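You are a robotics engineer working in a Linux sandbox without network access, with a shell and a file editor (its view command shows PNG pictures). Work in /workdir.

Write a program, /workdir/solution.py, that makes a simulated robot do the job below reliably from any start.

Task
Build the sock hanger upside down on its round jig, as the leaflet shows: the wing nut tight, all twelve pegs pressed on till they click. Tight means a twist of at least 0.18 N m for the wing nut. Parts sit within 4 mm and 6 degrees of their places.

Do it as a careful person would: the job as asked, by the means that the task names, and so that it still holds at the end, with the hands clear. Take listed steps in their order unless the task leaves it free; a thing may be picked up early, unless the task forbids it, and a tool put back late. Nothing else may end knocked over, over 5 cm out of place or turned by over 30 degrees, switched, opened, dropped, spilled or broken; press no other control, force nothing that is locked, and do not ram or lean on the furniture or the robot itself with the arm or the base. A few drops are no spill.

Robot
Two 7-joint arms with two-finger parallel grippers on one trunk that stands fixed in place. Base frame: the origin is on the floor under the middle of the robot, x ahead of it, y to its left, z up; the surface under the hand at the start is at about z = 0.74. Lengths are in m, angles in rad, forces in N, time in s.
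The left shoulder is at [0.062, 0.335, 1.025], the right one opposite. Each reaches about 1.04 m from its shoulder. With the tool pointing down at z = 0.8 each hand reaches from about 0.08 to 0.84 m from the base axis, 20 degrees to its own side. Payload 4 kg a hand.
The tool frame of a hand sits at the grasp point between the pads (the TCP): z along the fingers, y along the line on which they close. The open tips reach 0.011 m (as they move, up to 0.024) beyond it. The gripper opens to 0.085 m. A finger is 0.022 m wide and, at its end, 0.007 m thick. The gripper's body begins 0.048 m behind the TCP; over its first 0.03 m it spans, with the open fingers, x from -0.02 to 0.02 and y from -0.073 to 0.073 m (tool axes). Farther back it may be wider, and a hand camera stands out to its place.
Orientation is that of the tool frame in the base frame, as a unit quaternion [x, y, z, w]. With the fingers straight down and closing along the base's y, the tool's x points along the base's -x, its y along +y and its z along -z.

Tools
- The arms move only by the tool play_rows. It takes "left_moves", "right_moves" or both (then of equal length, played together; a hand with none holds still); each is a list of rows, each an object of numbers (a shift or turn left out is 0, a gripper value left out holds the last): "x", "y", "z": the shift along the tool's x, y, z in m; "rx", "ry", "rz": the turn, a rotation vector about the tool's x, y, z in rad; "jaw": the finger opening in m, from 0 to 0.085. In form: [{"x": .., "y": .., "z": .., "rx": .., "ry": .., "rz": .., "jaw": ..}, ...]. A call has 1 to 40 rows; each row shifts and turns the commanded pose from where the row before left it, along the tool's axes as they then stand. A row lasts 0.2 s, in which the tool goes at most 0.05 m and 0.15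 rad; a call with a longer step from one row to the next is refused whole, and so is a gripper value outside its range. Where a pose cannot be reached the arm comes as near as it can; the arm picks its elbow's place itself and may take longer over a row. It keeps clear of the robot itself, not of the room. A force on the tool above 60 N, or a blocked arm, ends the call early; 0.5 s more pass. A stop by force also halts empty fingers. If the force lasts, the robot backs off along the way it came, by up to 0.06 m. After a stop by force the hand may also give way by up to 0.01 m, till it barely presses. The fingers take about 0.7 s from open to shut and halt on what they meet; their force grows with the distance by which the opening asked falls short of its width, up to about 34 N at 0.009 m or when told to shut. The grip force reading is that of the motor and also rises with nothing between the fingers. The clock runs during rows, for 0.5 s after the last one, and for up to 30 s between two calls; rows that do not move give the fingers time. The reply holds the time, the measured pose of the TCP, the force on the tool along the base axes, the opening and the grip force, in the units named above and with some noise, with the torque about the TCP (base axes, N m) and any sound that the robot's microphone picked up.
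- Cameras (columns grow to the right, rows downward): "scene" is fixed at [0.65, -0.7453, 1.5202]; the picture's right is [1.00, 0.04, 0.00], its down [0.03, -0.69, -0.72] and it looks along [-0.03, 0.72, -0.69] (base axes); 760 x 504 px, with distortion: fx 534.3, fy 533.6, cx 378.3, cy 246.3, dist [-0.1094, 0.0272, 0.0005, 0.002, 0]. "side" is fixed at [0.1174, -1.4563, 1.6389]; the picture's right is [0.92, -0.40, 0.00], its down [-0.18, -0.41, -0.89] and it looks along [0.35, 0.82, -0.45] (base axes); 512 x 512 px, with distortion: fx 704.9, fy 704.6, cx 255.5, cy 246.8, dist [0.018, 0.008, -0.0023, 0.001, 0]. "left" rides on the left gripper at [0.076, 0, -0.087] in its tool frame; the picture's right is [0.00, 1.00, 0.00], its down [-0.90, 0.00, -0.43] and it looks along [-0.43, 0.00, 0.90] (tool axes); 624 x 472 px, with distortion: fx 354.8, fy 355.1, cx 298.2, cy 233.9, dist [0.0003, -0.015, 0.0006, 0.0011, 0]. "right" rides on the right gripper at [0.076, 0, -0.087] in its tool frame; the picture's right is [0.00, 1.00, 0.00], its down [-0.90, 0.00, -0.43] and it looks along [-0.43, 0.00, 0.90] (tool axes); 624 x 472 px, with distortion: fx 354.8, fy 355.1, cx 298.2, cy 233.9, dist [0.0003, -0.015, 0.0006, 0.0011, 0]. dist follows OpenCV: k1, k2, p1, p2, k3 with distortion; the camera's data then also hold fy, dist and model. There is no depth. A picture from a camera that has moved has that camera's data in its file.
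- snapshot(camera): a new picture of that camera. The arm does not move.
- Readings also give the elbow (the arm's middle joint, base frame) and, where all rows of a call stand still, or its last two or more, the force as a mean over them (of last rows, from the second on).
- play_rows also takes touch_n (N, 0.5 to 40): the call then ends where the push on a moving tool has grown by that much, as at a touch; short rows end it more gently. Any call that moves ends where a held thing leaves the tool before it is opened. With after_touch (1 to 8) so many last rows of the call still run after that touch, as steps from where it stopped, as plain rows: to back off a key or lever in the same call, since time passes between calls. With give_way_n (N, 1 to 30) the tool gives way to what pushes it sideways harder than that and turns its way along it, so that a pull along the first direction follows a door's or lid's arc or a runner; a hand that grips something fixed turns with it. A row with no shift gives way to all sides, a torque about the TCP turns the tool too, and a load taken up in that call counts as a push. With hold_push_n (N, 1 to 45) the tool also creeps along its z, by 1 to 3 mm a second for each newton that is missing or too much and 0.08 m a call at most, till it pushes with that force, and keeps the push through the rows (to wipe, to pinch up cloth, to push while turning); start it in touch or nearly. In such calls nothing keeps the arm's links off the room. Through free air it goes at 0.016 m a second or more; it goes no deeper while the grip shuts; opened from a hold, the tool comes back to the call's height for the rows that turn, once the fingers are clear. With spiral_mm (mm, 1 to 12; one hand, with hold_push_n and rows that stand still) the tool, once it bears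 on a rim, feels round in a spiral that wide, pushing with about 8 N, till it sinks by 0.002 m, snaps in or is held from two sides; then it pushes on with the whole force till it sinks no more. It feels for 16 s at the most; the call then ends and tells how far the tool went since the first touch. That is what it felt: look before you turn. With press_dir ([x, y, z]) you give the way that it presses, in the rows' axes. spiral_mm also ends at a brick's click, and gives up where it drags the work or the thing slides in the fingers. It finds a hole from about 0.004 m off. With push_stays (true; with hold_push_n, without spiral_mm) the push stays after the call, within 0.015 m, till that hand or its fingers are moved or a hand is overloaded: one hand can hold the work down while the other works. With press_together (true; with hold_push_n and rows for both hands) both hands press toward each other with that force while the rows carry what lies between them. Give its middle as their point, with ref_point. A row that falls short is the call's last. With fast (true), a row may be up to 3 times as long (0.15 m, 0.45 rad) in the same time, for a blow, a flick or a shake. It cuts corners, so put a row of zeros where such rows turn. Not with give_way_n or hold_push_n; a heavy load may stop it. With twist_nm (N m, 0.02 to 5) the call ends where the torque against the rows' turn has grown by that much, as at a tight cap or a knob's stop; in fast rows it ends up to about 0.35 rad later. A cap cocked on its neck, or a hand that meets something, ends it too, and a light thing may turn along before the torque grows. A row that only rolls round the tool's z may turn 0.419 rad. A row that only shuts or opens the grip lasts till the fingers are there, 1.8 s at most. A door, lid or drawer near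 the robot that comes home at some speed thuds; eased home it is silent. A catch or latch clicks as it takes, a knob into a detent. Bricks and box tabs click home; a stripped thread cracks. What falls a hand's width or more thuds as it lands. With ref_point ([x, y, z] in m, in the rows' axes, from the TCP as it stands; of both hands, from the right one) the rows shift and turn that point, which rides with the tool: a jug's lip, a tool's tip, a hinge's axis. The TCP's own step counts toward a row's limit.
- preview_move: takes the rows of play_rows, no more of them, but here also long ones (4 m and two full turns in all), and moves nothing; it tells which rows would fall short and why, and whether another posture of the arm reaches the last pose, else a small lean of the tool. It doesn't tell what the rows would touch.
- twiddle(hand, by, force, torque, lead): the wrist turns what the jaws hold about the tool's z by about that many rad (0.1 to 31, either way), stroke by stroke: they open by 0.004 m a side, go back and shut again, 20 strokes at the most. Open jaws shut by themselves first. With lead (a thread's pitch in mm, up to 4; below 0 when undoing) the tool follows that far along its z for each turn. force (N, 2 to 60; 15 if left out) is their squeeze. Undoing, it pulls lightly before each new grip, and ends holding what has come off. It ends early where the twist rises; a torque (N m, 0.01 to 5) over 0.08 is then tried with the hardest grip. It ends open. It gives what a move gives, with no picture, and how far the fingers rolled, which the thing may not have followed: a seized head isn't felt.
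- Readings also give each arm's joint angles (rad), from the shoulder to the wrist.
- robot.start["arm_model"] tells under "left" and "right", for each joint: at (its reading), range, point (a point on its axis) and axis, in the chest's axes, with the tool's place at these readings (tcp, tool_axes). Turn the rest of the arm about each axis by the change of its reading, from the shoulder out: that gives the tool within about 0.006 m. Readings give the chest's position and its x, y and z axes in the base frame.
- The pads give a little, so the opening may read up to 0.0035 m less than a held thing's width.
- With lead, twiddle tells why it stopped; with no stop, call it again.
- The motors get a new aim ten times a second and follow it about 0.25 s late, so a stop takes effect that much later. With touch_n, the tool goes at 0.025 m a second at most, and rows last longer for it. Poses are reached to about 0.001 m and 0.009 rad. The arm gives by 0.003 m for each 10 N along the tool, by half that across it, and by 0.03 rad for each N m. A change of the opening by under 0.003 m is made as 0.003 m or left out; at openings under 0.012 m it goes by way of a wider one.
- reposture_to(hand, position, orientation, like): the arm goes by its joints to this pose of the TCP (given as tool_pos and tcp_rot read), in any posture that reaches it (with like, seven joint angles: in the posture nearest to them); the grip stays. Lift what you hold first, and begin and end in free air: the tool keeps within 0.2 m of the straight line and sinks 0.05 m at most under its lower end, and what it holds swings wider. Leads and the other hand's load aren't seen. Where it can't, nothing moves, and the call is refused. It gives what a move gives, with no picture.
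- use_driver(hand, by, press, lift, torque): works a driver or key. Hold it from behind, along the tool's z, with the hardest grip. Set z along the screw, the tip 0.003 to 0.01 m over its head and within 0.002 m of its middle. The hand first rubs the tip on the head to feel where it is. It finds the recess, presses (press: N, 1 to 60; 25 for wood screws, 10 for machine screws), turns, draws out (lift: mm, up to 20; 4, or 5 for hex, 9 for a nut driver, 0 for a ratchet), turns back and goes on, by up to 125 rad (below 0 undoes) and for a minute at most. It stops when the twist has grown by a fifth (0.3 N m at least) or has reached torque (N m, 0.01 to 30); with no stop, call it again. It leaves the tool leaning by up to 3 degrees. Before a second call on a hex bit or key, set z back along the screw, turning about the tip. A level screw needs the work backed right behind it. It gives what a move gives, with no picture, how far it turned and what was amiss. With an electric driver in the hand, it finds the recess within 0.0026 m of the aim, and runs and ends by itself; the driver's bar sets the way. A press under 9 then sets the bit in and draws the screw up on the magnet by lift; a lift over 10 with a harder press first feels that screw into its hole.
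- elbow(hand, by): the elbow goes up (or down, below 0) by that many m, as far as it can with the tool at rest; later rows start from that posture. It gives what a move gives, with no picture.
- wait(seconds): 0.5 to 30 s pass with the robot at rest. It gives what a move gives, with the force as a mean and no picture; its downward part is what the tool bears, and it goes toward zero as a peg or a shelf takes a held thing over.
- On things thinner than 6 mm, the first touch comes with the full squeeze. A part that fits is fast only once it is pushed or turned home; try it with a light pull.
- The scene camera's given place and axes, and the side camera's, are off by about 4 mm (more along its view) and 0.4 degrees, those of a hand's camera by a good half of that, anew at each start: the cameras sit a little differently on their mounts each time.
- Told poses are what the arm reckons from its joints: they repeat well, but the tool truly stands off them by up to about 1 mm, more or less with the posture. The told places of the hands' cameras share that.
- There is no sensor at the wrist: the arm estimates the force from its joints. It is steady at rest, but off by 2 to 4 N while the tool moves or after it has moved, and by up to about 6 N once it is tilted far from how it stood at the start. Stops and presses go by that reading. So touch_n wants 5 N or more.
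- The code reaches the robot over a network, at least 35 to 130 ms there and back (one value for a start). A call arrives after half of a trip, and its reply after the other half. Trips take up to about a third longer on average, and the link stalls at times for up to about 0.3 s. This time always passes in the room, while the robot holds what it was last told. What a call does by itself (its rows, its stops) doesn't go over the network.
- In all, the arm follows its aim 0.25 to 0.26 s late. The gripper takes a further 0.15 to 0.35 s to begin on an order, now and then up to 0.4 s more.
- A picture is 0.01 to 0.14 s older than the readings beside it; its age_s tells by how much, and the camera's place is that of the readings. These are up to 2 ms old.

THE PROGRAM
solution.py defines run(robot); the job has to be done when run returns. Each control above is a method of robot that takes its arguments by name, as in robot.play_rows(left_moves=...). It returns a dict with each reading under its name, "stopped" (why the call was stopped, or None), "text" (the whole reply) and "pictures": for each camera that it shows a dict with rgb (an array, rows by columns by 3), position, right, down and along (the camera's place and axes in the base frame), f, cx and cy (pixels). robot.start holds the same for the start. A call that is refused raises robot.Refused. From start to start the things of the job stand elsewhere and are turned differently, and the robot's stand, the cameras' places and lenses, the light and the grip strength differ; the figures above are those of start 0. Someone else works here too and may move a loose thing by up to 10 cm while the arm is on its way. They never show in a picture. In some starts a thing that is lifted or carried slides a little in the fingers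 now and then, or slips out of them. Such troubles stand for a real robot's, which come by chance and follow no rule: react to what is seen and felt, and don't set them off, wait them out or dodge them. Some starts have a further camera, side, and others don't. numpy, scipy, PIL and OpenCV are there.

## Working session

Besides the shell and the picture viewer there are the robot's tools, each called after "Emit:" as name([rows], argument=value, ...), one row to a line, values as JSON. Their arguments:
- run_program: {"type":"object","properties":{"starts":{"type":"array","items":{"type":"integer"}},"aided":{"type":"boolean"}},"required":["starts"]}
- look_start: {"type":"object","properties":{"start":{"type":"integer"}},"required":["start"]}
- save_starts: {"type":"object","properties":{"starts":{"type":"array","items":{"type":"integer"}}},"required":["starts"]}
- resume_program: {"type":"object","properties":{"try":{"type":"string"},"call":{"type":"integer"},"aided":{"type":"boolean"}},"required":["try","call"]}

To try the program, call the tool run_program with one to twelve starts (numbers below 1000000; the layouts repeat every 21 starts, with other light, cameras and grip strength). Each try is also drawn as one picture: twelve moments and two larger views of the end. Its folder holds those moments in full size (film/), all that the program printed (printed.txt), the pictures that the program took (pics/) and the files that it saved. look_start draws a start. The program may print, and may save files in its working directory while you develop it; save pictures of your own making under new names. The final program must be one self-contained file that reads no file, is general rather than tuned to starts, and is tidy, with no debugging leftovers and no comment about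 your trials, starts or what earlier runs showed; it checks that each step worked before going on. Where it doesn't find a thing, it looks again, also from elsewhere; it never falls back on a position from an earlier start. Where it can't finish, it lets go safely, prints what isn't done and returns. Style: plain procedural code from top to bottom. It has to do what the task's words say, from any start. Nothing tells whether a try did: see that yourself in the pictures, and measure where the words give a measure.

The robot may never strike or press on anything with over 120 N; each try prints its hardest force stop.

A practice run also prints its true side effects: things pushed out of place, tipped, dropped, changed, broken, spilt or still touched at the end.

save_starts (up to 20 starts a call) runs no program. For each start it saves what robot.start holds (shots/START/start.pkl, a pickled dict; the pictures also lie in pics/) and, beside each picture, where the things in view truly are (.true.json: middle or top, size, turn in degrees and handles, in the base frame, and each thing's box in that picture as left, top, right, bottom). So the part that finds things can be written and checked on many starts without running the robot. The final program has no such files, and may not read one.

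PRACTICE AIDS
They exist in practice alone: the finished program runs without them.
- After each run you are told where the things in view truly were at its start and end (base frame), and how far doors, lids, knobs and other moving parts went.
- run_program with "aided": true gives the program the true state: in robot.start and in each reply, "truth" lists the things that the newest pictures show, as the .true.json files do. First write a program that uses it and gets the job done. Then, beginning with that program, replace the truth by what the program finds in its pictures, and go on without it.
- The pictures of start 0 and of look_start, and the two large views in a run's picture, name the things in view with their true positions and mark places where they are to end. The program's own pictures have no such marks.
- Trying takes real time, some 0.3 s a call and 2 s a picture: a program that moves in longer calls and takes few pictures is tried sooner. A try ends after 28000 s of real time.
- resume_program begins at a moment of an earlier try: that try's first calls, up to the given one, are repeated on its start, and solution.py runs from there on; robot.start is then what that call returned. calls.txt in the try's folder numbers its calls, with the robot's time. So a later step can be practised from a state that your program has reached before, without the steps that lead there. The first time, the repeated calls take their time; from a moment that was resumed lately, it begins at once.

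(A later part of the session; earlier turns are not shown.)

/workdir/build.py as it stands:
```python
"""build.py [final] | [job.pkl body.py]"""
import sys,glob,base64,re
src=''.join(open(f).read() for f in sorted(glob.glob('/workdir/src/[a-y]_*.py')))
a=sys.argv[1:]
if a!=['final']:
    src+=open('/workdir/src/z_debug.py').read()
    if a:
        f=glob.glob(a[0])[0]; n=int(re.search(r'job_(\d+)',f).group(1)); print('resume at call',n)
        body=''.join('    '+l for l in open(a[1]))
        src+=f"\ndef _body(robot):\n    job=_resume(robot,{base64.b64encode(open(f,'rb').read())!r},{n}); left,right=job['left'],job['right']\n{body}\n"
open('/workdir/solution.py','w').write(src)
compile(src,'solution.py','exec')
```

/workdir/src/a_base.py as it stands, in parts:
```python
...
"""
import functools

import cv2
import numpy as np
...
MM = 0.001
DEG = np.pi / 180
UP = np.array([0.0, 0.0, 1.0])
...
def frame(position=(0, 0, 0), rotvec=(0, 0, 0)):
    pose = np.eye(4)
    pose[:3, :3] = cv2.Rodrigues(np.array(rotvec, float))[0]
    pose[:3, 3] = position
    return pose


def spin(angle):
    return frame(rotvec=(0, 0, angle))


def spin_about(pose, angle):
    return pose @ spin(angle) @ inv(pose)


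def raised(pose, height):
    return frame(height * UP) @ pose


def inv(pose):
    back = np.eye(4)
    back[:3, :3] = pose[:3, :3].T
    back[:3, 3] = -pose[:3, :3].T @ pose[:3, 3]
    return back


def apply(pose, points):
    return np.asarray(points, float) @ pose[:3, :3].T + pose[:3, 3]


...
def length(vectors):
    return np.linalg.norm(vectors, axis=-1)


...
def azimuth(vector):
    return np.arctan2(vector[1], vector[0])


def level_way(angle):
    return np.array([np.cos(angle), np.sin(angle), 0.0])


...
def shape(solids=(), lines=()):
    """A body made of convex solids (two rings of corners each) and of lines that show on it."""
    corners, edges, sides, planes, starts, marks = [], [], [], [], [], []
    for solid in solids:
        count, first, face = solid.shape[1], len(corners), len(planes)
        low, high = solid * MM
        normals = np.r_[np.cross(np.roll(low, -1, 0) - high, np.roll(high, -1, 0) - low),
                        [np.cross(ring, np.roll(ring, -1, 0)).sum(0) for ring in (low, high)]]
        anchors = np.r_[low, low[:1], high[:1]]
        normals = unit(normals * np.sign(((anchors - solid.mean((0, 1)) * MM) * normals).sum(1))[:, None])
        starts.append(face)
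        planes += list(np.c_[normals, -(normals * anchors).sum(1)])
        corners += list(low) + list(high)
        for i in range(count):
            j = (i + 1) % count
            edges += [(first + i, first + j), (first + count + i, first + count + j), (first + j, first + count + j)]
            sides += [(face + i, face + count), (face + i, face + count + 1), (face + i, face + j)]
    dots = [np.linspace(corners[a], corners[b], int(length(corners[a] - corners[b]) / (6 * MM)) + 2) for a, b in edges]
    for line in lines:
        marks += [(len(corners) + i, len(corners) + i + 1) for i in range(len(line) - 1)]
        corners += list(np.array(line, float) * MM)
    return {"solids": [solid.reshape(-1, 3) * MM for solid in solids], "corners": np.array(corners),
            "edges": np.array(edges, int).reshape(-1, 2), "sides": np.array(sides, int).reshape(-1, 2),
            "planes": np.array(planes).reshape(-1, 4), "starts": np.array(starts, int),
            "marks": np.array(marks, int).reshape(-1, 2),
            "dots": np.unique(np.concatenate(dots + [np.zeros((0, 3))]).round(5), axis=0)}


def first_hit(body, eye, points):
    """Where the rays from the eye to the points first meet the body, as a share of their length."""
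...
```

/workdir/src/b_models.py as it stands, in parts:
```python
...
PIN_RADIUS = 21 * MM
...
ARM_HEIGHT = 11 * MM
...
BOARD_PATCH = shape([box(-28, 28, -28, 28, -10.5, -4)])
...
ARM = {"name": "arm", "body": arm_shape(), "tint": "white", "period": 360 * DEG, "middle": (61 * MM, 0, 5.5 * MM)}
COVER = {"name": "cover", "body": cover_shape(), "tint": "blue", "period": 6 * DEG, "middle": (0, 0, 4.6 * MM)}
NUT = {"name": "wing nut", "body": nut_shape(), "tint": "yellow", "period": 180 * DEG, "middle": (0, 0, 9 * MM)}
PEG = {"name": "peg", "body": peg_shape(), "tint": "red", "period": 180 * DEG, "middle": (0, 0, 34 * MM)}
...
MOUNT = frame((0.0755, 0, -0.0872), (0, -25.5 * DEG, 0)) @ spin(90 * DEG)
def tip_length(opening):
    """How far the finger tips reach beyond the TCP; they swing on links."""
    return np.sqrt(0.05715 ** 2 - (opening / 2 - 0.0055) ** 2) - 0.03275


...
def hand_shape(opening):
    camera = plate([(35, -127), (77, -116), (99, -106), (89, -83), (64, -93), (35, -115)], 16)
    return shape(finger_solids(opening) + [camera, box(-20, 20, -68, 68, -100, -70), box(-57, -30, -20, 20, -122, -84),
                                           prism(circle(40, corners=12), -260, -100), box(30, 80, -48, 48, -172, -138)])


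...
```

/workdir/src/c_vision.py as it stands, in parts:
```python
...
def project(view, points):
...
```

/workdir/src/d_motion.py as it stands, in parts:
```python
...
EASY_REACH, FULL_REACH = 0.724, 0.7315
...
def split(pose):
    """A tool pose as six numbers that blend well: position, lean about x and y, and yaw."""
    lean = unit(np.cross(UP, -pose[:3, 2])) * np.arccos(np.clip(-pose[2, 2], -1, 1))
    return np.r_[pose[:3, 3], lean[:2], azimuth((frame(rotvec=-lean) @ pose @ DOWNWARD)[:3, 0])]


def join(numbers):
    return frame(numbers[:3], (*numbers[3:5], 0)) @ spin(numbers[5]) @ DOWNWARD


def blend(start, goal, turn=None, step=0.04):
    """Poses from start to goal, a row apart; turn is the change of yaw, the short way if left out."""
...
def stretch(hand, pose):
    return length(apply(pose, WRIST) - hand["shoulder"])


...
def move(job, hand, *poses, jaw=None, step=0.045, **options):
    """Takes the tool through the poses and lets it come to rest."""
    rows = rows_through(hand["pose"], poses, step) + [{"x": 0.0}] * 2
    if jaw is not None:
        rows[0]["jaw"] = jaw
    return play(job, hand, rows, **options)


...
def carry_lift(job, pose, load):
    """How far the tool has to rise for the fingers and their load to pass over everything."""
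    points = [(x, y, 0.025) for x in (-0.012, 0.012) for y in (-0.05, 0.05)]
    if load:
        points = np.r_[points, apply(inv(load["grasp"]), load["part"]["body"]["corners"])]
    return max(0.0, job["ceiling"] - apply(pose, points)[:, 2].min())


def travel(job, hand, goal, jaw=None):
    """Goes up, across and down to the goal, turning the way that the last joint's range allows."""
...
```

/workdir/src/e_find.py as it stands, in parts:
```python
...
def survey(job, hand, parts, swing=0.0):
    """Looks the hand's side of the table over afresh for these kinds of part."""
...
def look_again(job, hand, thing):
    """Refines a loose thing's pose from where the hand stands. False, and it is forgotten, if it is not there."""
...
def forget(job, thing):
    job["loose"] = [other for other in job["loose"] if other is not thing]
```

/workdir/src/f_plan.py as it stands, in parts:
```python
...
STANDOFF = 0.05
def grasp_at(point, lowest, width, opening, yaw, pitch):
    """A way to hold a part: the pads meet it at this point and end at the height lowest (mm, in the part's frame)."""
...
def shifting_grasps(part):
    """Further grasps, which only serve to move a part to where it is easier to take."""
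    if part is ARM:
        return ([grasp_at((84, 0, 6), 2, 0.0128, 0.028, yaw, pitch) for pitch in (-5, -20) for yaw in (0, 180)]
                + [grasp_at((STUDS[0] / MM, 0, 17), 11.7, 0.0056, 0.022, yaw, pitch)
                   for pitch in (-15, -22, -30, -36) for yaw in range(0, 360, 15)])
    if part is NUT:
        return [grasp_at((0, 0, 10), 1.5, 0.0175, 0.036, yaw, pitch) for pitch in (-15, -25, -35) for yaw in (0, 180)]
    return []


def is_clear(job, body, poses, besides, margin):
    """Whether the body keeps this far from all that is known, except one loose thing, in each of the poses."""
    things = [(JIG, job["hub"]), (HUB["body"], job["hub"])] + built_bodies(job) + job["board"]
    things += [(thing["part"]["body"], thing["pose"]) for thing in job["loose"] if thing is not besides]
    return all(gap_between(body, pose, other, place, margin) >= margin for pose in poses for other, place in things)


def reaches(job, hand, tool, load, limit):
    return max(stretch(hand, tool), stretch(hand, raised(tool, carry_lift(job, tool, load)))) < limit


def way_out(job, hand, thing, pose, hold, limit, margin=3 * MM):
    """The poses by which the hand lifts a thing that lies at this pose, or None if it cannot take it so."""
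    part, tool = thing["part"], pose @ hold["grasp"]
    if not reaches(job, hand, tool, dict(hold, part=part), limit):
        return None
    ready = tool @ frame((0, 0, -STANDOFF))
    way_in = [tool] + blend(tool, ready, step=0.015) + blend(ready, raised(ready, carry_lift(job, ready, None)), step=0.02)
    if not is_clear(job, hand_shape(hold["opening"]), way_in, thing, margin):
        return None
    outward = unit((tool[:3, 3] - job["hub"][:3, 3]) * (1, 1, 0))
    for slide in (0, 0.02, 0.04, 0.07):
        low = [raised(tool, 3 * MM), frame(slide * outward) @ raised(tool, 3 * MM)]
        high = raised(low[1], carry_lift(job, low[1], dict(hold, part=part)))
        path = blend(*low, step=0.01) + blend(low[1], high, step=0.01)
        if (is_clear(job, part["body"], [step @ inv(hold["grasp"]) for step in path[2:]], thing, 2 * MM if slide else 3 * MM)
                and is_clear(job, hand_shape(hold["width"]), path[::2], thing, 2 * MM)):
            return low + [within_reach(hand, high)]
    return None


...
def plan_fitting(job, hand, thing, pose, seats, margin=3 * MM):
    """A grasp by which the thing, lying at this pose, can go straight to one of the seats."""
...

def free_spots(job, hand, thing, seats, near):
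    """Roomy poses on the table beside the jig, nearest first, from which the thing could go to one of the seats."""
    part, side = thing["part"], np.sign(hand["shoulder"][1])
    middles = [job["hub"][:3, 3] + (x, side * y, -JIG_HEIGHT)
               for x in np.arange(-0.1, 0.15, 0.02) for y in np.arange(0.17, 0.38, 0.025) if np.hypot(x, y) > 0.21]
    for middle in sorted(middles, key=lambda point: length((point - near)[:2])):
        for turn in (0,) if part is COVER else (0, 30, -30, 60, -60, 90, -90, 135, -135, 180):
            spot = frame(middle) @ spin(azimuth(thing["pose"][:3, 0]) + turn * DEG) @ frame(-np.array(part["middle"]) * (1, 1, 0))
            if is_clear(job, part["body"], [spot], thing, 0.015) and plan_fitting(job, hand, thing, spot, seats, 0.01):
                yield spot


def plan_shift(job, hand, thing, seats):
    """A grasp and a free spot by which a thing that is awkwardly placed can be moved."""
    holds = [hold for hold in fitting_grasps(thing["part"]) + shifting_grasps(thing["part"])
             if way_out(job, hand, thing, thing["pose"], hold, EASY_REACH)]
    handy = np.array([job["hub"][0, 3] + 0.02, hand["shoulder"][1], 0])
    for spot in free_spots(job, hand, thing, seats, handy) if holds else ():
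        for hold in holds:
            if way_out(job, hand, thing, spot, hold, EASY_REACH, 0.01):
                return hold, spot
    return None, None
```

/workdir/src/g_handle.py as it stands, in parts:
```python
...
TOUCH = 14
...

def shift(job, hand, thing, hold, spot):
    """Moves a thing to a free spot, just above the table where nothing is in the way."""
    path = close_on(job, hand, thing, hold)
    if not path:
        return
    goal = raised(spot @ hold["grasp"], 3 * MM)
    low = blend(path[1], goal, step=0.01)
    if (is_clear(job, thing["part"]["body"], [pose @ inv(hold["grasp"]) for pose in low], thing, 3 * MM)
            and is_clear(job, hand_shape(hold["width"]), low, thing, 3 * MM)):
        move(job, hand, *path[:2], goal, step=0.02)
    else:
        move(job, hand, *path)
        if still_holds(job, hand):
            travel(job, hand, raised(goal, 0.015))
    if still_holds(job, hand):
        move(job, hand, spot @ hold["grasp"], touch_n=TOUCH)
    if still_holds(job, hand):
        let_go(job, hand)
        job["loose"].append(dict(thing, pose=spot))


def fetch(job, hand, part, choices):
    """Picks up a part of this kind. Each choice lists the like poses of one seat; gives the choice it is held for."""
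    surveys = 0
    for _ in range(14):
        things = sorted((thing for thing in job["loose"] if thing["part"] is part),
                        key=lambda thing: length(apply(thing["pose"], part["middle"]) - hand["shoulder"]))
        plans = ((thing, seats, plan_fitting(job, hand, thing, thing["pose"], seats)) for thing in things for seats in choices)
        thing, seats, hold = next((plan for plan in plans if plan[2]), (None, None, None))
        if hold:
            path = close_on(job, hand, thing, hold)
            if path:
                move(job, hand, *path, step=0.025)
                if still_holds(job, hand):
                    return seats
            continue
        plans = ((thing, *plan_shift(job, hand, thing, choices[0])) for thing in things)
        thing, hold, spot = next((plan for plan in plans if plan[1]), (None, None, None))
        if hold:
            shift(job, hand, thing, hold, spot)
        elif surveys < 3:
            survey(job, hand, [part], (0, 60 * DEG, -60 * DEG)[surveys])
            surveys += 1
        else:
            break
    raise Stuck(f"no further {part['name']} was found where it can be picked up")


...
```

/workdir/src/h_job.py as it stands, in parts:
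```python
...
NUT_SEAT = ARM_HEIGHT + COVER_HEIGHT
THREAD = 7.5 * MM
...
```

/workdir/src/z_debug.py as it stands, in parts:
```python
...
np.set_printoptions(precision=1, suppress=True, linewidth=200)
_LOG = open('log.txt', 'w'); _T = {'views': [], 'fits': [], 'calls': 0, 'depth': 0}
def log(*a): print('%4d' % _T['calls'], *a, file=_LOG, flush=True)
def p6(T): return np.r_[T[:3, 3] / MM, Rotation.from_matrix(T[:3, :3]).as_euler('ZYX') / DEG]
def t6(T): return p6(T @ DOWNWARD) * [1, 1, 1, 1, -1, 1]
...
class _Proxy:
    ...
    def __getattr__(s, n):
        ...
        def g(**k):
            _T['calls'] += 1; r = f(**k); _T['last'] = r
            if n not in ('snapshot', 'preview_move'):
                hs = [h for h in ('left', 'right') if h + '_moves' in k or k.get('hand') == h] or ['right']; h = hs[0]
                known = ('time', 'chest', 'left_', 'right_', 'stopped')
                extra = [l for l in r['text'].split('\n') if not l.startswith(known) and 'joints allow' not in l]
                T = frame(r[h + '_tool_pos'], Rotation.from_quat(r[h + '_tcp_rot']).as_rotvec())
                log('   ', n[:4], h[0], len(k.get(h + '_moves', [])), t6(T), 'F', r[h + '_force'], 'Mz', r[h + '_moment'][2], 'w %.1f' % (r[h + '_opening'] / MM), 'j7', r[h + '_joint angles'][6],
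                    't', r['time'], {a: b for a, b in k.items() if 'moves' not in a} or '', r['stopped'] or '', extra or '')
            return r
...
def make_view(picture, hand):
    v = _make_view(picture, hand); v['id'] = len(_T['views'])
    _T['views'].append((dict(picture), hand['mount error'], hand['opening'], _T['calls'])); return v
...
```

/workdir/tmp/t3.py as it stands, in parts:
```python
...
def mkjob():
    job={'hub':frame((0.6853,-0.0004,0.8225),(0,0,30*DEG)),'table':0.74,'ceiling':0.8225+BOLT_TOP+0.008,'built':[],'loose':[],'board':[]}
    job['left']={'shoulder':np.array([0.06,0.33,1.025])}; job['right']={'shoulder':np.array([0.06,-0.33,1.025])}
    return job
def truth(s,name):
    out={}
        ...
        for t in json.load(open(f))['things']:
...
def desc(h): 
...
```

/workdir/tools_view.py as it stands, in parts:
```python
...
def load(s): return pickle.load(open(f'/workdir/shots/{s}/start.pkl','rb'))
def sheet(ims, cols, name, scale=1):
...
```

```bash
cd /workdir && awk '$1>=128 && $1<=222' runs/019_start0/log.txt | grep -v "fit#" | cut -c1-190 | sed 's/\[//g; s/\]//g; s/  */ /g' | sed -n 1,125p | awk '{ if ($2=="play") print $1,$4,$5,$6,$7,$8,$9,$10,"w",$18,"t",$22,$23,$24,$25,$26,$27,$28,$29,$30,$31,$32; else print }'
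```

```text
128 3 573. 148.8 771.7 109.7 -5. 0.3 w 32.4 t 255.4 {'touch_n': 14}        
129 3 572.5 147.7 768.2 109.7 -5.1 -0.2 w 32.4 t 256.6          
130 1 572.5 147.8 768.3 109.7 -5.1 -0.2 w 13.1 t 258.0          
131 10 548.1 180.3 892.6 109.7 -5. 0.3 w 12.8 t 260.6          
 131 > line_up left hub
132 18 625.8 -34.2 894.3 -150.3 -5.2 0.1 w 12.8 t 264.9          
134 5 627.6 -34.1 866.1 -150.4 -4.6 -0.2 w 12.8 t 266.9          
136 4 626.9 -34.1 865.1 -150.9 -4.6 -0.2 w 12.8 t 268.5          
137 3 627.8 -33.2 850.2 -150.8 -4.9 -0. w 12.8 t 270.2 {'touch_n': 14}        
 138 > let_go left
139 1 627.9 -32.8 848.4 -150.8 -4.9 -0.1 w 32.0 t 271.6          
140 3 626.2 -34.2 878.9 -150.8 -4.9 -0. w 32.0 t 272.9          
 141 > fetch left arm
 141 > close_on left arm 
142 21 667.6 297.8 816.7 97.5 15.3 0.1 w 32.0 t 278.0          
144 3 667.9 301.5 802.1 97.6 14.8 0.2 w 32.0 t 279.4          
145 3 667.1 310.6 772.2 97.7 14.8 -0.2 w 32.0 t 281.6 {'touch_n': 14}        
146 3 667.7 311.2 768.1 97.6 15.2 0.2 w 32.0 t 282.8          
147 1 667.7 311.2 768.3 97.6 15.2 0.2 w 12.8 t 284.2          
148 9 666.8 310.8 893.8 97.2 14.8 -0.3 w 12.8 t 286.6          
 148 > line_up left hub
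149 30 686.5 -65.8 893.5 -90.4 15. -0.4 w 12.8 t 293.2          
151 5 686.1 -67.7 864.9 -89.5 15.5 -0.3 w 12.8 t 295.1          
153 4 686.2 -67.6 864.6 -90.1 15.5 -0.2 w 12.8 t 296.7          
154 3 685.9 -67.1 850.8 -89.7 15.8 -0.2 w 12.8 t 298.4 {'touch_n': 14}        
 155 > let_go left
156 1 686. -66.5 849. -89.7 15.8 -0.2 w 32.0 t 299.8          
157 3 686.3 -58.7 878.3 -89.7 15.8 -0.1 w 32.0 t 301.0          
 158 > fetch left arm
 158 > survey left
159 19 544.8 285.5 974.1 174.9 -16. 0.2 w 85.1 t 306.8          
161 9 723.3 267.6 962.9 174.4 -23.6 -0.1 w 85.1 t 311.3          
 162 loose ('a', 719, 264, 99, 1.0)
 162 > close_on left arm 
163 18 709.6 315.7 817.1 99.1 -5. -0.1 w 32.4 t 318.3          
165 3 708.6 315.3 801.8 98.5 -5. -0.1 w 32.4 t 319.7          
166 3 710.4 312.6 771.9 98.5 -5. -0.1 w 32.4 t 321.9 {'touch_n': 14}        
167 3 709.6 311.3 767.7 98.7 -4.8 0.4 w 32.4 t 323.1          
168 1 709.7 311.3 767.7 98.7 -4.9 0.3 w 12.8 t 324.5          
169 9 710.1 312.1 893. 98.6 -5. -0.2 w 12.8 t 326.9          
 169 > line_up left hub
170 12 627. 34.6 894.4 150. -5. -0. w 12.8 t 329.9          
172 5 626. 33.9 864.9 150.4 -4.1 -0. w 12.8 t 331.8          
174 4 626.3 33.9 865.9 149.8 -4.1 -0. w 12.8 t 333.4          
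175 3 626.6 34.6 850. 149.9 -4.7 0.4 w 12.8 t 335.1 {'touch_n': 14}        
 176 > let_go left
177 1 626.7 35. 849. 149.9 -4.3 0.7 w 32.0 t 336.7          
178 3 625.5 35.6 879. 149.7 -4.5 0.4 w 32.0 t 337.9          
180 16 420. 396.5 1055.5 179.9 0.3 0.1 w 85.1 t 341.9          
 180 > survey right
181 9 545.8 -285.4 974.9 -174.9 -15.9 0.1 w 85.1 t 344.3          
183 9 722.8 -268.4 963.8 -174.4 -23.7 0.3 w 85.1 t 348.5          
 184 loose ('p', 556, -266, -92, 0.93), ('p', 556, -362, 87, 0.92), ('p', 666, -362, -92, 0.92), ('p', 611, -219, 89, 0.92), ('p', 666, -266, 90, 0.91), ('p', 666, -314, -90, 0.91), ('p', 6
 184 > fit_cover right
 184 > fetch right cover
 184 > close_on right cover 
185 16 760.1 -185.1 813.2 120.8 -9.9 -0.3 w 72.4 t 354.4          
187 3 761.7 -188.2 798.2 120.4 -9.6 0.1 w 72.4 t 355.9          
188 3 763.9 -194.5 767.5 119.9 -10.3 -0.1 w 72.4 t 358.2 {'touch_n': 14}        
189 3 764.4 -193.4 764.2 120.5 -10.1 0.4 w 72.4 t 359.4          
190 1 764.3 -193.4 764. 120.5 -10.1 0.4 w 52.7 t 361.1          
191 10 764.2 -195.2 892.1 120.4 -9.9 -0.3 w 52.7 t 363.7          
 191 > line_up right hub
192 17 685.6 -0.2 896.4 -149.8 -10.2 -0.4 w 52.7 t 367.7          
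194 4 685.6 0.9 885.3 -149.6 -10. -0. w 52.7 t 369.3          
196 4 686.6 1.3 885.1 -150.1 -9.3 0.2 w 52.7 t 370.9          
197 3 686.1 0.6 858.1 -150.1 -10. 0.2 w 52.7 t 373.1 {'touch_n': 14}        
 198 > let_go right
199 1 686. 0.6 855.9 -150.1 -10. 0.2 w 72.0 t 374.7          
200 3 681.8 -1.6 886.3 -150.1 -10. 0.2 w 72.0 t 376.0          
 201 > fit_nut right
 201 > fetch right wing nut
 201 > shift right wing nut 
 201 > close_on right wing nut 
202 18 812.7 -214.4 811.8 134. -24.8 -0. w 36.0 t 382.8          
204 3 818.9 -219.2 799.2 134. -24.8 -0. w 36.0 t 384.3          
205 3 827.4 -228.1 771.7 134. -24.8 -0. w 36.0 t 386.5 {'touch_n': 14}        
206 3 828.4 -229.7 767.8 134. -25.2 0.3 w 36.0 t 387.8          
207 1 828.4 -229.7 767.8 134. -25.2 0.3 w 18.0 t 389.1          
208 27 747.3 -352.4 769.9 -91.1 -25.1 0. w 18.0 t 395.3          
209 3 747.1 -352.3 768.6 -91.1 -25.1 0. w 18.0 t 396.6 {'touch_n': 14}        
 209 > let_go right
210 1 746.9 -351.5 766.8 -90.6 -25.1 0. w 36.0 t 397.9          
211 3 746.8 -364. 794.4 -90.6 -25.1 0. w 36.0 t 399.1          
 211 > close_on right wing nut 
212 11 747.1 -344.5 815.6 -91.1 -0. 0. w 36.0 t 402.1          
214 3 747.1 -344.2 801. -90.1 -0. -0. w 36.0 t 403.8          
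215 3 746.9 -344.1 770. -90.1 -0. -0. w 36.0 t 406.1 {'touch_n': 14}        
216 3 748.5 -343.9 766. -90.1 -0. 0.2 w 36.0 t 407.3          
217 1 748.6 -343.9 766.2 -90.1 -0. 0.2 w 18.0 t 408.7          
218 9 747.7 -344. 891.9 -90.2 0. -0.2 w 18.0 t 411.1          
 218 > line_up right hub
219 13 686.4 0.2 897.8 -60.3 -0.2 0.1 w 18.0 t 414.3          
221 4 686. 1.3 887.9 -60.3 -0.1 0.1 w 18.0 t 416.0          
```

```bash
cd /workdir && grep -l -i "drag" runs/*/solution.py tmp/*.py *.py 2>/dev/null; cat tmp/t3.py; ls shots/3/pics; python - <<'E'
import json,glob,numpy as np
for s in range(20):
    seen={}
    for f in glob.glob(f'/workdir/shots/{s}/pics/*.true.json'):
        d=json.load(open(f)); d=d if isinstance(d,list) else d.get('things',d)
        for t in d:
            if t['name'] in('hub cover','wing nut'): seen[t['name']]=(np.round(np.array(t['middle'][:2])*1000).astype(int).tolist(),t.get('turn_deg',t.get('turn')))
    c=seen.get('hub cover'); print(s,seen, round(np.hypot(c[0][0]-685,c[0][1])) if c else '')
E
```

```text
runs/005_start0/solution.py
runs/007_start0/solution.py
runs/008_start0/solution.py
runs/009_start0/solution.py
runs/010_start0/solution.py
runs/011_start0/solution.py
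runs/012_start0/solution.py
runs/013_start0/solution.py
runs/014_start0/solution.py
runs/015_start0/solution.py
runs/016_start0/solution.py
runs/017_start0/solution.py
runs/018_start0/solution.py
runs/019_start0/solution.py
runs/019_start1/solution.py
solution.py
exec(open('/workdir/off.py').read())
def mkjob():
    job={'hub':frame((0.6853,-0.0004,0.8225),(0,0,30*DEG)),'table':0.74,'ceiling':0.8225+BOLT_TOP+0.008,'built':[],'loose':[],'board':[]}
    job['left']={'shoulder':np.array([0.06,0.33,1.025])}; job['right']={'shoulder':np.array([0.06,-0.33,1.025])}
    return job
def truth(s,name):
    out={}
    for f in glob.glob(f'/workdir/shots/{s}/**/*.true.json',recursive=True):
        for t in json.load(open(f))['things']:
            if t['name']==name: out[tuple(t['centre'])]=frame(t['centre'][:2]+[0.74],(0,0,t['yaw']*DEG))
    return list(out.values())
def desc(h): 
    g=h['grasp']; return 'p%.0f/x%.0f/o%.0f'%(-np.arcsin(g[2,0])/DEG,apply(g,h['contact'])[0]/MM,h['opening']/MM)
if __name__=='__main__':
  for s in range(20):
    job=mkjob(); t0=time.time(); txt=''
    job['loose']=[{'part':ARM,'pose':p@frame((-0.061,0,0))} for p in truth(s,'hanger arm')]
    seats=[spin(k*60*DEG)@frame((PIN_RADIUS,0,0)) for k in range(6)]; hand=job['left']
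    seats.sort(key=lambda seat:-length(apply(job['hub']@seat,(0.05,0,0))-hand['shoulder']))
    while job['loose']:
        things=sorted(job['loose'],key=lambda t:length(apply(t['pose'],ARM['middle'])-hand['shoulder']))
        plan=next(((t,seat,h) for t in things for seat in seats for h in [plan_fitting(job,hand,t,t['pose'],[seat],0.724)] if h),None)
        if plan:
            t,seat,h=plan; forget(job,t); seats=[x for x in seats if x is not seat]; job['built'].append({'part':ARM,'seat':seat})
            txt+='%d:%s '%(p6(job['hub']@seat)[3]%360+.5,desc(h))
        else:
            plan=next(((t,h,spot) for t in things for h,spot in [plan_shift(job,hand,t,seats[:1])] if h),None)
            if not plan: txt+='FAIL %s'%[p6(t['pose'])[[0,1,3]] for t in things]; break
            t,h,spot=plan; txt+='[%s %s] '%(desc(h),p6(spot)[[0,1,3]].astype(int)); t['pose']=spot
    print(s,len(job['built']),txt,round(time.time()-t0,1))
000_left.json
000_left.png
000_left.true.json
000_right.json
000_right.png
000_right.true.json
000_scene.json
000_scene.png
000_scene.true.json
000_side.json
000_side.png
000_side.true.jsonTraceback (most recent call last):
  File "<stdin>", line 7, in <module>
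KeyError: 'middle'
```

```bash
cd /workdir && python - <<'E'
import json,glob,numpy as np
for s in range(20):
    seen={}
    for f in glob.glob(f'/workdir/shots/{s}/pics/*.true.json'):
        for t in json.load(open(f))['things']:
            if t['name'] in('hub cover','wing nut'): seen[t['name'][:3]]=(np.round(np.array(t['centre'][:2])*1000).astype(int).tolist(),t['yaw'])
    c=seen.get('hub'); print(s,seen, round(np.hypot(c[0][0]-685,c[0][1])) if c else '')
print({t['name'] for f in glob.glob('/workdir/shots/*/pics/*.true.json') for t in json.load(open(f))['things']})
E
grep -n -i -B3 -A12 "drag" runs/005_start0/solution.py | tail -50
```

```text
0 {'hub': ([765, -194], -100.0)} 210
1 {'hub': ([759, -192], -67.0)} 206
2 {'hub': ([838, -168], -75.0)} 227
3 {'hub': ([737, -178], -65.0)} 185
4 {'hub': ([820, -169], -90.0)} 216
5 {'hub': ([763, -203], -103.0)} 217
6 {'hub': ([782, -238], -96.0)} 257
7 {'hub': ([750, -220], -110.0)} 229
8 {'hub': ([819, -248], -72.0)} 282
9 {'hub': ([746, -212], -94.0)} 221
10 {'hub': ([846, -107], -73.0)} 193
11 {'hub': ([783, -205], -119.0)} 227
12 {'hub': ([873, -161], -80.0)} 248
13 {'hub': ([753, -165], -89.0)} 178
14 {'hub': ([766, -198], -98.0)} 214
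15 {'hub': ([859, -240], -87.0)} 296
16 {'hub': ([822, -205], -99.0)} 247
17 {'hub': ([775, -200], -103.0)} 219
18 {'hub': ([801, -237], -90.0)} 264
19 {'hub': ([838, -97], -70.0)} 181
{'hanger peg', 'hanger arm', 'hub cover'}
237-    go(robot,h,p+Z*0.001+[-0.1,0.1,0],a,step=0.01); jaw(robot,h,0.025)
238-    go(robot,h,p+Z*0.15+[-0.1,0.1,0],a)
239-    go(robot,h,[0.4,0.4,1.1],[90,0])
240:    # top press drag of the cover
241-    h='right'
242-    g=np.array([0.7645,-0.1944,0.749]); a=[-120,-15]; p=tcp_for(g,a,0.0,0.0)
243-    go(robot,h,p+Z*0.15,a,jaw=0.0); go(robot,h,p+Z*0.03,a,still=2); snap(robot,h)
244-    go(robot,h,p+Z*0.006,a); go(robot,h,p-Z*0.004,a,step=0.002,touch_n=6); snap(robot,h)
245-    q=CMD[h][:3,3]
246-    go(robot,h,q+[-0.01,-0.08,0],a,step=0.008,still=2); snap(robot,h)
247-    go(robot,h,q+[-0.01,-0.08,0.05],a,still=2); snap(robot,h)
```

View /workdir/shots/3/pics/000_scene.png

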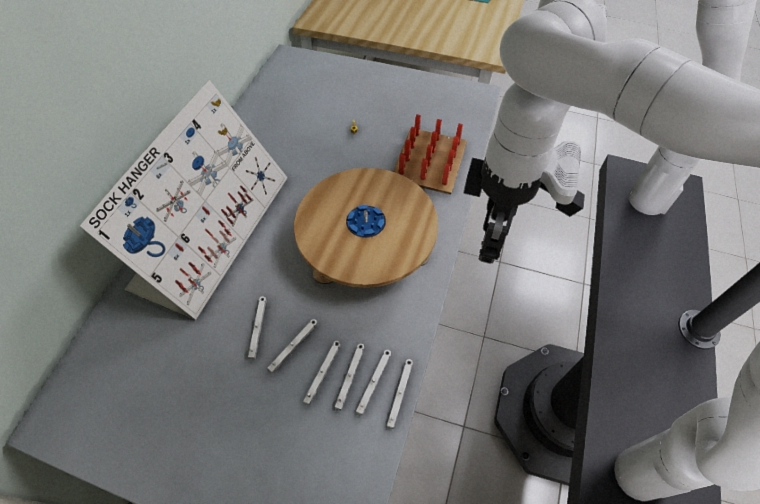

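```bash
cd /workdir && cat > tmp/t5.py <<'E'
exec(open('/workdir/off.py').read())
ims=[]
for s in (0,1,2,3,4,10,12,19):
    st=pickle.load(open(f'shots/{s}/start.pkl','rb')); c=st['pictures']['scene']
    v=make_view(c,{'mount error':np.eye(4),'opening':0.08}); v['camera']=v['tool']@MOUNT
    ys,xs=np.meshgrid(np.arange(0.5,-0.5,-0.0022),np.arange(1.2,0.45,-0.0022))
    px=project(v,np.stack([xs,ys,0*xs+0.74],-1))
    im=cv2.remap(c['rgb'],px.astype(np.float32),None,cv2.INTER_LINEAR)
    for x in (0.8,0.9,1.0): cv2.line(im,(0,int((1.2-x)/0.0022)),(999,int((1.2-x)/0.0022)),(0,255,0),1)
    for y in (-0.2,0,0.2): cv2.line(im,(int((0.5-y)/0.0022),0),(int((0.5-y)/0.0022),999),(0,255,0),1)
    ims.append(im)
sheet(ims,4,'/workdir/tmp/b.png')
E
python tmp/t5.py
```

```text
(no output)
```

View /workdir/tmp/b.png

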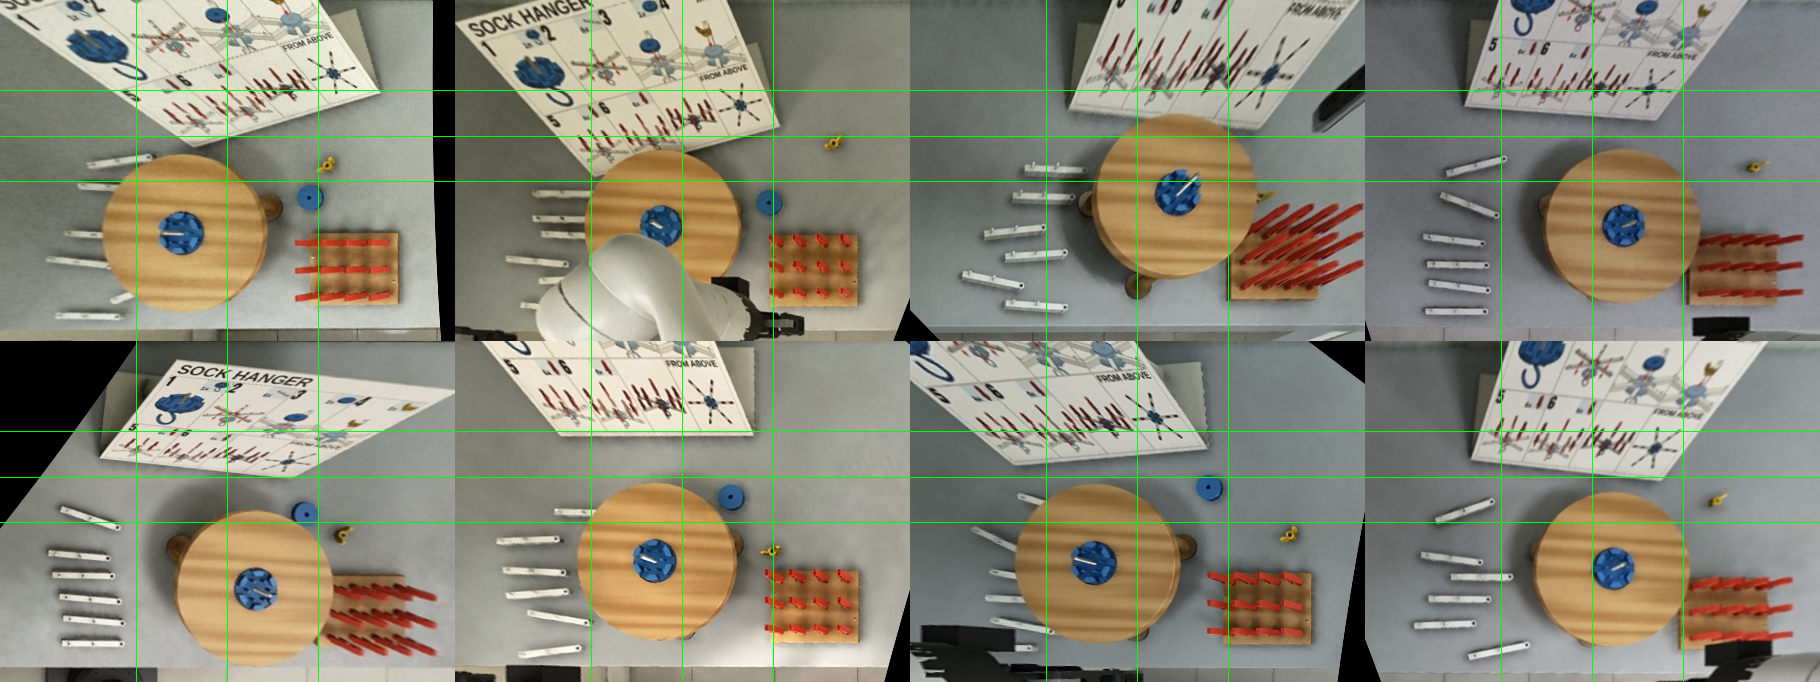

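```bash
cd /workdir && python - <<'E'
import re
def sub(f,a,b):
    s=open(f).read(); assert s.count(a)==1,(f,a,s.count(a)); open(f,'w').write(s.replace(a,b))
sub('src/a_base.py','''+ 2) for a, b in edges]
''','''+ 2) for a, b in edges]
    dots += [solid.mean((0, 1))[None] * MM for solid in solids]
''')
sub('src/a_base.py','''def spin_about(pose, angle):
    return pose @ spin(angle) @ inv(pose)


''','')
sub('src/a_base.py','import functools\n','import functools\nimport itertools\n')
sub('src/f_plan.py','''        return [grasp_at((0, 0, 10), 1.5, 0.0175, 0.036, yaw, pitch) for pitch in (-15, -25, -35) for yaw in (0, 180)]
''','''        return ([grasp_at((0, 0, 10), 1.5, 0.0175, 0.036, yaw + skew, pitch)
                 for skew in (0, 22.5, -22.5) for pitch in (-15, -25, -35, -45) for yaw in (0, 180)]
                + [grasp_at((0, 0, 16), 4, 0.0436, 0.062, yaw, pitch) for pitch in (-15, -25, -35, -45) for yaw in (90, 270)])
''')
sub('src/f_plan.py','''def way_out(job''','''def way_in_is_clear(job, thing, tool, opening, margin):
    ready = tool @ frame((0, 0, -STANDOFF))
    above = raised(ready, carry_lift(job, ready, None))
    return (is_clear(job, hand_shape(opening), [tool], thing, margin)
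            and is_clear(job, hand_shape(opening), blend(tool, ready, step=0.015) + blend(ready, above, step=0.02), thing, margin))


def way_out(job''')
sub('src/f_plan.py','''    if not reaches(job, hand, tool, dict(hold, part=part), limit):
        return None
    ready = tool @ frame((0, 0, -STANDOFF))
    way_in = [tool] + blend(tool, ready, step=0.015) + blend(ready, raised(ready, carry_lift(job, ready, None)), step=0.02)
    if not is_clear(job, hand_shape(hold["opening"]), way_in, thing, margin):
        return None
''','''    if not (reaches(job, hand, tool, dict(hold, part=part), limit) and way_in_is_clear(job, thing, tool, hold["opening"], margin)):
        return None
''')
sub('src/f_plan.py','''    handy = np.array([job["hub"][0, 3] + 0.02, hand["shoulder"][1], 0])
    for spot in free_spots(job, hand, thing, seats, handy) if holds else ():''','''    for spot in free_spots(job, hand, thing, seats, handy_place(job, hand)) if holds else ():''')
sub('src/f_plan.py','''def free_spots(''','''def handy_place(job, hand):
    return np.array([job["hub"][0, 3] + 0.04, hand["shoulder"][1], job["table"]])


def free_spots(''')
open('src/f_plan.py','a').write('''

def plan_drag(job, hand, thing):
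    """A pose in which the shut fingertips press on a low thing close to the jig, and the shift that draws it out."""
    body, middle = thing["part"]["body"], apply(thing["pose"], thing["part"]["middle"])
    outward = azimuth(middle - job["hub"][:3, 3])
    above = middle + 0.014 * level_way(outward) * (thing["part"] is COVER) + 0.1 * UP
    point = above - UP * first_hit(body, apply(inv(thing["pose"]), above), apply(inv(thing["pose"]), [above - UP]))[0]
    pulls = sorted((0.06 * level_way(outward + turn * DEG) for turn in range(-60, 61, 20)),
                   key=lambda pull: length(middle + pull - handy_place(job, hand)))
    pulls = [pull for pull in pulls if is_clear(job, body, [frame(pull * k) @ thing["pose"] for k in (0.5, 1)], thing, 2 * MM)]
    for lean, way, yaw in itertools.product((10, 20, 28, 36, 45, 55), range(0, 360, 20), range(0, 360, 30)):
        tool = join(np.r_[0, 0, 0, lean * DEG * level_way(way * DEG)[:2], yaw * DEG])
        tips = apply(tool, [(x, y, tip_length(0)) for x in (-0.011, 0.011) for y in (-0.007, 0.007)])
        tool[:3, 3] = point - tips[tips[:, 2] < tips[:, 2].min() + MM].mean(0)
        if pulls and reaches(job, hand, tool, None, EASY_REACH) and way_in_is_clear(job, thing, tool, 0.0, 4 * MM):
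            for pull in pulls:
                path = [frame(pull * k) @ tool for k in (1, 0.7, 0.35)]
                if (reaches(job, hand, path[0], None, EASY_REACH) and is_clear(job, hand_shape(0.0), path, thing, 3 * MM)
                        and way_in_is_clear(job, thing, path[0], 0.0, 3 * MM)):
                    return tool, pull
    return None, None
''')
sub('src/g_handle.py','''def fetch(job''','''def drag(job, hand, thing, tool, pull):
    """Presses the shut fingertips on a thing and draws it over the table."""
    expected = thing["pose"]
    travel(job, hand, tool @ frame((0, 0, -STANDOFF)), jaw=0.0)
    if not look_again(job, hand, thing) or length((thing["pose"] - expected)[:2, 3]) > 5 * MM:
        return
    move(job, hand, raised(tool, 6 * MM), touch_n=TOUCH)
    move(job, hand, raised(tool, -5 * MM), step=0.002, touch_n=6)
    move(job, hand, frame(pull) @ hand["pose"], step=0.008)
    move(job, hand, hand["pose"] @ frame((0, 0, -STANDOFF)))
    forget(job, thing)


def fetch(job''')
sub('src/g_handle.py','''            shift(job, hand, thing, hold, spot)
        elif surveys < 3:
            survey(job, hand, [part], (0, 60 * DEG, -60 * DEG)[surveys])
''','''            shift(job, hand, thing, hold, spot)
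            continue
        plans = ((thing, *plan_drag(job, hand, thing)) for thing in things if part is not PEG)
        thing, tool, pull = next((plan for plan in plans if plan[1] is not None), (None, None, None))
        if thing:
            drag(job, hand, thing, tool, pull)
        elif surveys < 6:
            survey(job, hand, [part], (0, 60 * DEG, -60 * DEG)[surveys % 3])
''')
sub('src/z_debug.py',"'t', r['time'],","'t', r['time'], 'W%d' % (_time.time() - _T0),")
sub('src/z_debug.py',"_LOG = open(","_T0 = _time.time(); _LOG = open(")
E
cat > tmp/t6.py <<'E'
src=open('/workdir/tmp/t3.py').read().split("if __name__")[0]; exec(src)
def full(job):
    job['built']=[{'part':ARM,'seat':spin(k*60*DEG)@frame((PIN_RADIUS,0,0))} for k in range(6)]
    pegs=[{'part':PEG,'pose':frame((x,y,0.7505),(0,0,np.pi/2))} for x in (.555,.61,.665) for y in (-.218,-.266,-.314,-.362)]
    job['loose']=pegs; job['board']=[(BOARD_PATCH,t['pose']) for t in pegs]
if __name__=='__main__':
  for s in range(20):
    job=mkjob(); full(job); hand=job['right']; t={'part':COVER,'pose':truth(s,'hub cover')[0]}; job['loose'].append(t)
    seats=[frame(ARM_HEIGHT * UP) @ spin(k * 30 * DEG) for k in range(12)]; t0=time.time(); txt=''
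    for _ in range(4):
        h=plan_fitting(job,hand,t,t['pose'],seats)
        if h: txt+='fit '+desc(h); break
        h,spot=plan_shift(job,hand,t,seats)
        if h: txt+='shift %s '%p6(spot)[:2]; t['pose']=spot; continue
        tool,pull=plan_drag(job,hand,t)
        if tool is None: txt+='FAIL'; break
        txt+='drag %s %s '%(np.round(split(tool)[3:]/DEG),pull[:2]/MM); t['pose']=frame(pull)@t['pose']
    print(s,txt,round(time.time()-t0,1))
  job=mkjob(); full(job); hand=job['right']; seats = [frame((NUT_SEAT + THREAD) * UP) @ spin(k * 15 * DEG) for k in range(24)]
  for x,y in ((.885,-.334),(.91,-.3),(.88,-.2),(.73,-.2)):
    r=''
    for yaw in range(0,180,15):
        t={'part':NUT,'pose':frame((x,y,.74),(0,0,yaw*DEG))}
        r+='F' if plan_fitting(job,hand,t,t['pose'],seats) else 's' if plan_shift(job,hand,t,seats)[0] else 'd' if plan_drag(job,hand,t)[0] is not None else '-'
    print(x,y,r)
E
python tmp/t6.py
```

```text
0 fit p-10/x0/o72 0.1
1 fit p-10/x0/o72 0.1
2 fit p-20/x0/o72 0.1
3 fit p-10/x0/o72 0.1
4 fit p-28/x0/o72 0.1
5 fit p-10/x0/o72 0.1
6 fit p-10/x0/o72 0.1
7 fit p-10/x0/o72 0.1
8 fit p-20/x0/o72 0.1
9 fit p-10/x0/o72 0.1
10 drag [ 14. -24. 120.] [ -3.72 -59.88] fit p-28/x0/o72 0.3
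11 fit p-10/x0/o72 0.1
12 fit p-28/x0/o72 0.1
13 fit p-10/x0/o72 0.1
14 fit p-10/x0/o72 0.1
15 fit p-20/x0/o72 0.1
16 fit p-20/x0/o72 0.1
17 fit p-10/x0/o72 0.1
18 fit p-10/x0/o72 0.1
19 drag [ 14. -24. 150.] [ -2.43 -59.95] drag [ -3. -20.  90.] [-16.71 -57.63] fit p-20/x0/o72 0.5
0.885 -0.334 sdsdddddddss
0.91 -0.3 dddddddddddd
0.88 -0.2 sdsdddddddds
0.73 -0.2 ddsdsFsdsFdd
```

```bash
cd /workdir && cat > tmp/t7.py <<'E'
src=open('/workdir/tmp/t6.py').read().split("if __name__=='__main__':\n  for")[0]; exec(src)
job=mkjob(); full(job); hand=job['right']
t={'part':NUT,'pose':frame((.885,-.334,.74),(0,0,90*DEG))}
for h in shifting_grasps(NUT)[-8:]:
    tool=t['pose']@h['grasp']; print(np.round(split(tool)/[MM,MM,MM,DEG,DEG,DEG]),round(stretch(hand,tool),3),reaches(job,hand,tool,dict(h,part=NUT),EASY_REACH),way_in_is_clear(job,t,tool,h['opening'],.003), stretch(hand,raised(tool,carry_lift(job,tool,dict(h,part=NUT)))))
E
python tmp/t7.py; python - <<'E'
import pickle
st=pickle.load(open('/workdir/shots/0/start.pkl','rb')); m=st['arm_model']['right']
for k in m: print(k,m[k])
E
```

```text
[ 882. -334.  767.   -0.  -15.  180.] 0.743 False True 0.7603591066446651
[ 888. -334.  767.    0.   15.   -0.] 0.909 False True 0.9233839589136651
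[ 880. -334.  768.   -0.  -25.  180.] 0.689 True True 0.7046762811854671
[ 890. -334.  768.    0.   25.   -0.] 0.961 False True 0.972620423121925
[ 877. -334.  767.   -0.  -35.  180.] 0.64 True True 0.6512399397662932
[ 893. -334.  767.    0.   35.   -0.] 1.01 False True 1.0174302404176858
[ 875. -334.  766.   -0.  -45.  180.] 0.598 True True 0.602661838699877
[ 895. -334.  766.    0.   45.   -0.] 1.054 False True 1.05689935451655
at [-0.2145, 0.46199, -0.7758, 1.35368, 0.31992, 1.45316, 2.59635]
range [[-3.05433, 3.05433], [-2.19911, 2.19911], [-3.05433, 3.05433], [0.03491, 2.53073], [-3.05433, 3.05433], [-2.04204, 2.04204], [-3.05433, 3.05433]]
point [[0.06, -0.33, -0.1284], [0.0589, -0.3353, 0.0], [0.1491, -0.3614, 0.1883], [0.2378, -0.3761, 0.3786], [0.4119, -0.2635, 0.3561], [0.5017, -0.2088, 0.3436], [0.5016, -0.2087, 0.1761]]
axis [[0.0, 0.0, 1.0], [0.2129, 0.9771, 0.0], [-0.4355, 0.0949, -0.8952], [-0.4605, 0.831, 0.3121], [-0.8491, -0.5149, 0.1179], [-0.5185, 0.8551, -0.0002], [0.0003, 0.0004, 1.0]]
slides [False, False, False, False, False, False, False]
tcp [0.5015, -0.2088, 0.0341]
tool_axes [[-1.0, 0.0002, 0.0003], [0.0002, 1.0, -0.0004], [-0.0003, -0.0004, -1.0]]
```

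```bash
cd /workdir && cat > tmp/t5.py <<'E'
exec(open('/workdir/off.py').read())
ims=[]
for s in range(0,20):
    st=pickle.load(open(f'shots/{s}/start.pkl','rb')); c=st['pictures']['scene']
    v=make_view(c,{'mount error':np.eye(4),'opening':0.08}); v['camera']=v['tool']@MOUNT
    d=0.0045
    ys,xs=np.meshgrid(np.arange(0.85,-0.85,-d),np.arange(1.25,0.4,-d))
    px=project(v,np.stack([xs,ys,0*xs+0.74],-1))
    im=cv2.remap(c['rgb'],px.astype(np.float32),None,cv2.INTER_LINEAR)
    for y in (-0.6,-0.5,0.5,0.6): cv2.line(im,(int((0.85-y)/d),0),(int((0.85-y)/d),999),(0,255,0),1)
    ims.append(im)
sheet(ims,5,'/workdir/tmp/b.png')
E
python tmp/t5.py
```

```text
(no output)
```

View /workdir/tmp/b.png

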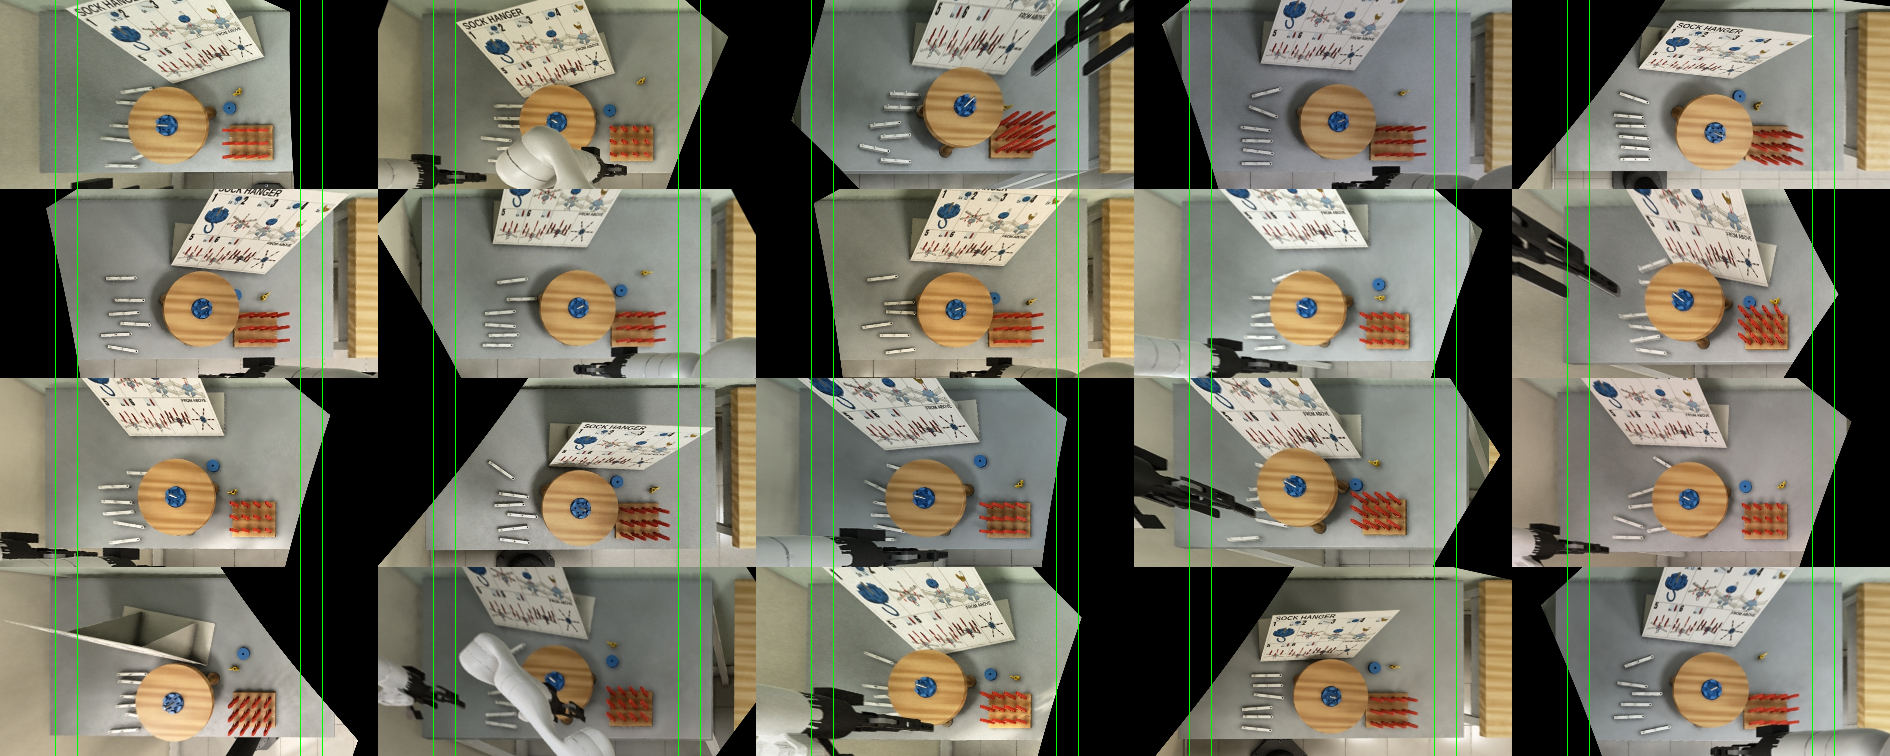

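```bash
cd /workdir && sed -i 's/for y in np.arange(0.17, 0.38, 0.025) if/for y in np.arange(0.17, 0.53, 0.025) if/' src/f_plan.py && python tmp/t6.py | tail -6 && python build.py
```

```text
18 fit p-10/x0/o72 0.1
19 drag [ 14. -24. 150.] [ -2.43 -59.95] drag [ -3. -20.  90.] [-16.71 -57.63] fit p-20/x0/o72 0.5
0.885 -0.334 ssssssssssss
0.91 -0.3 ssssssssssss
0.88 -0.2 ssssssssssss
0.73 -0.2 ddsdsFsssFdd
```

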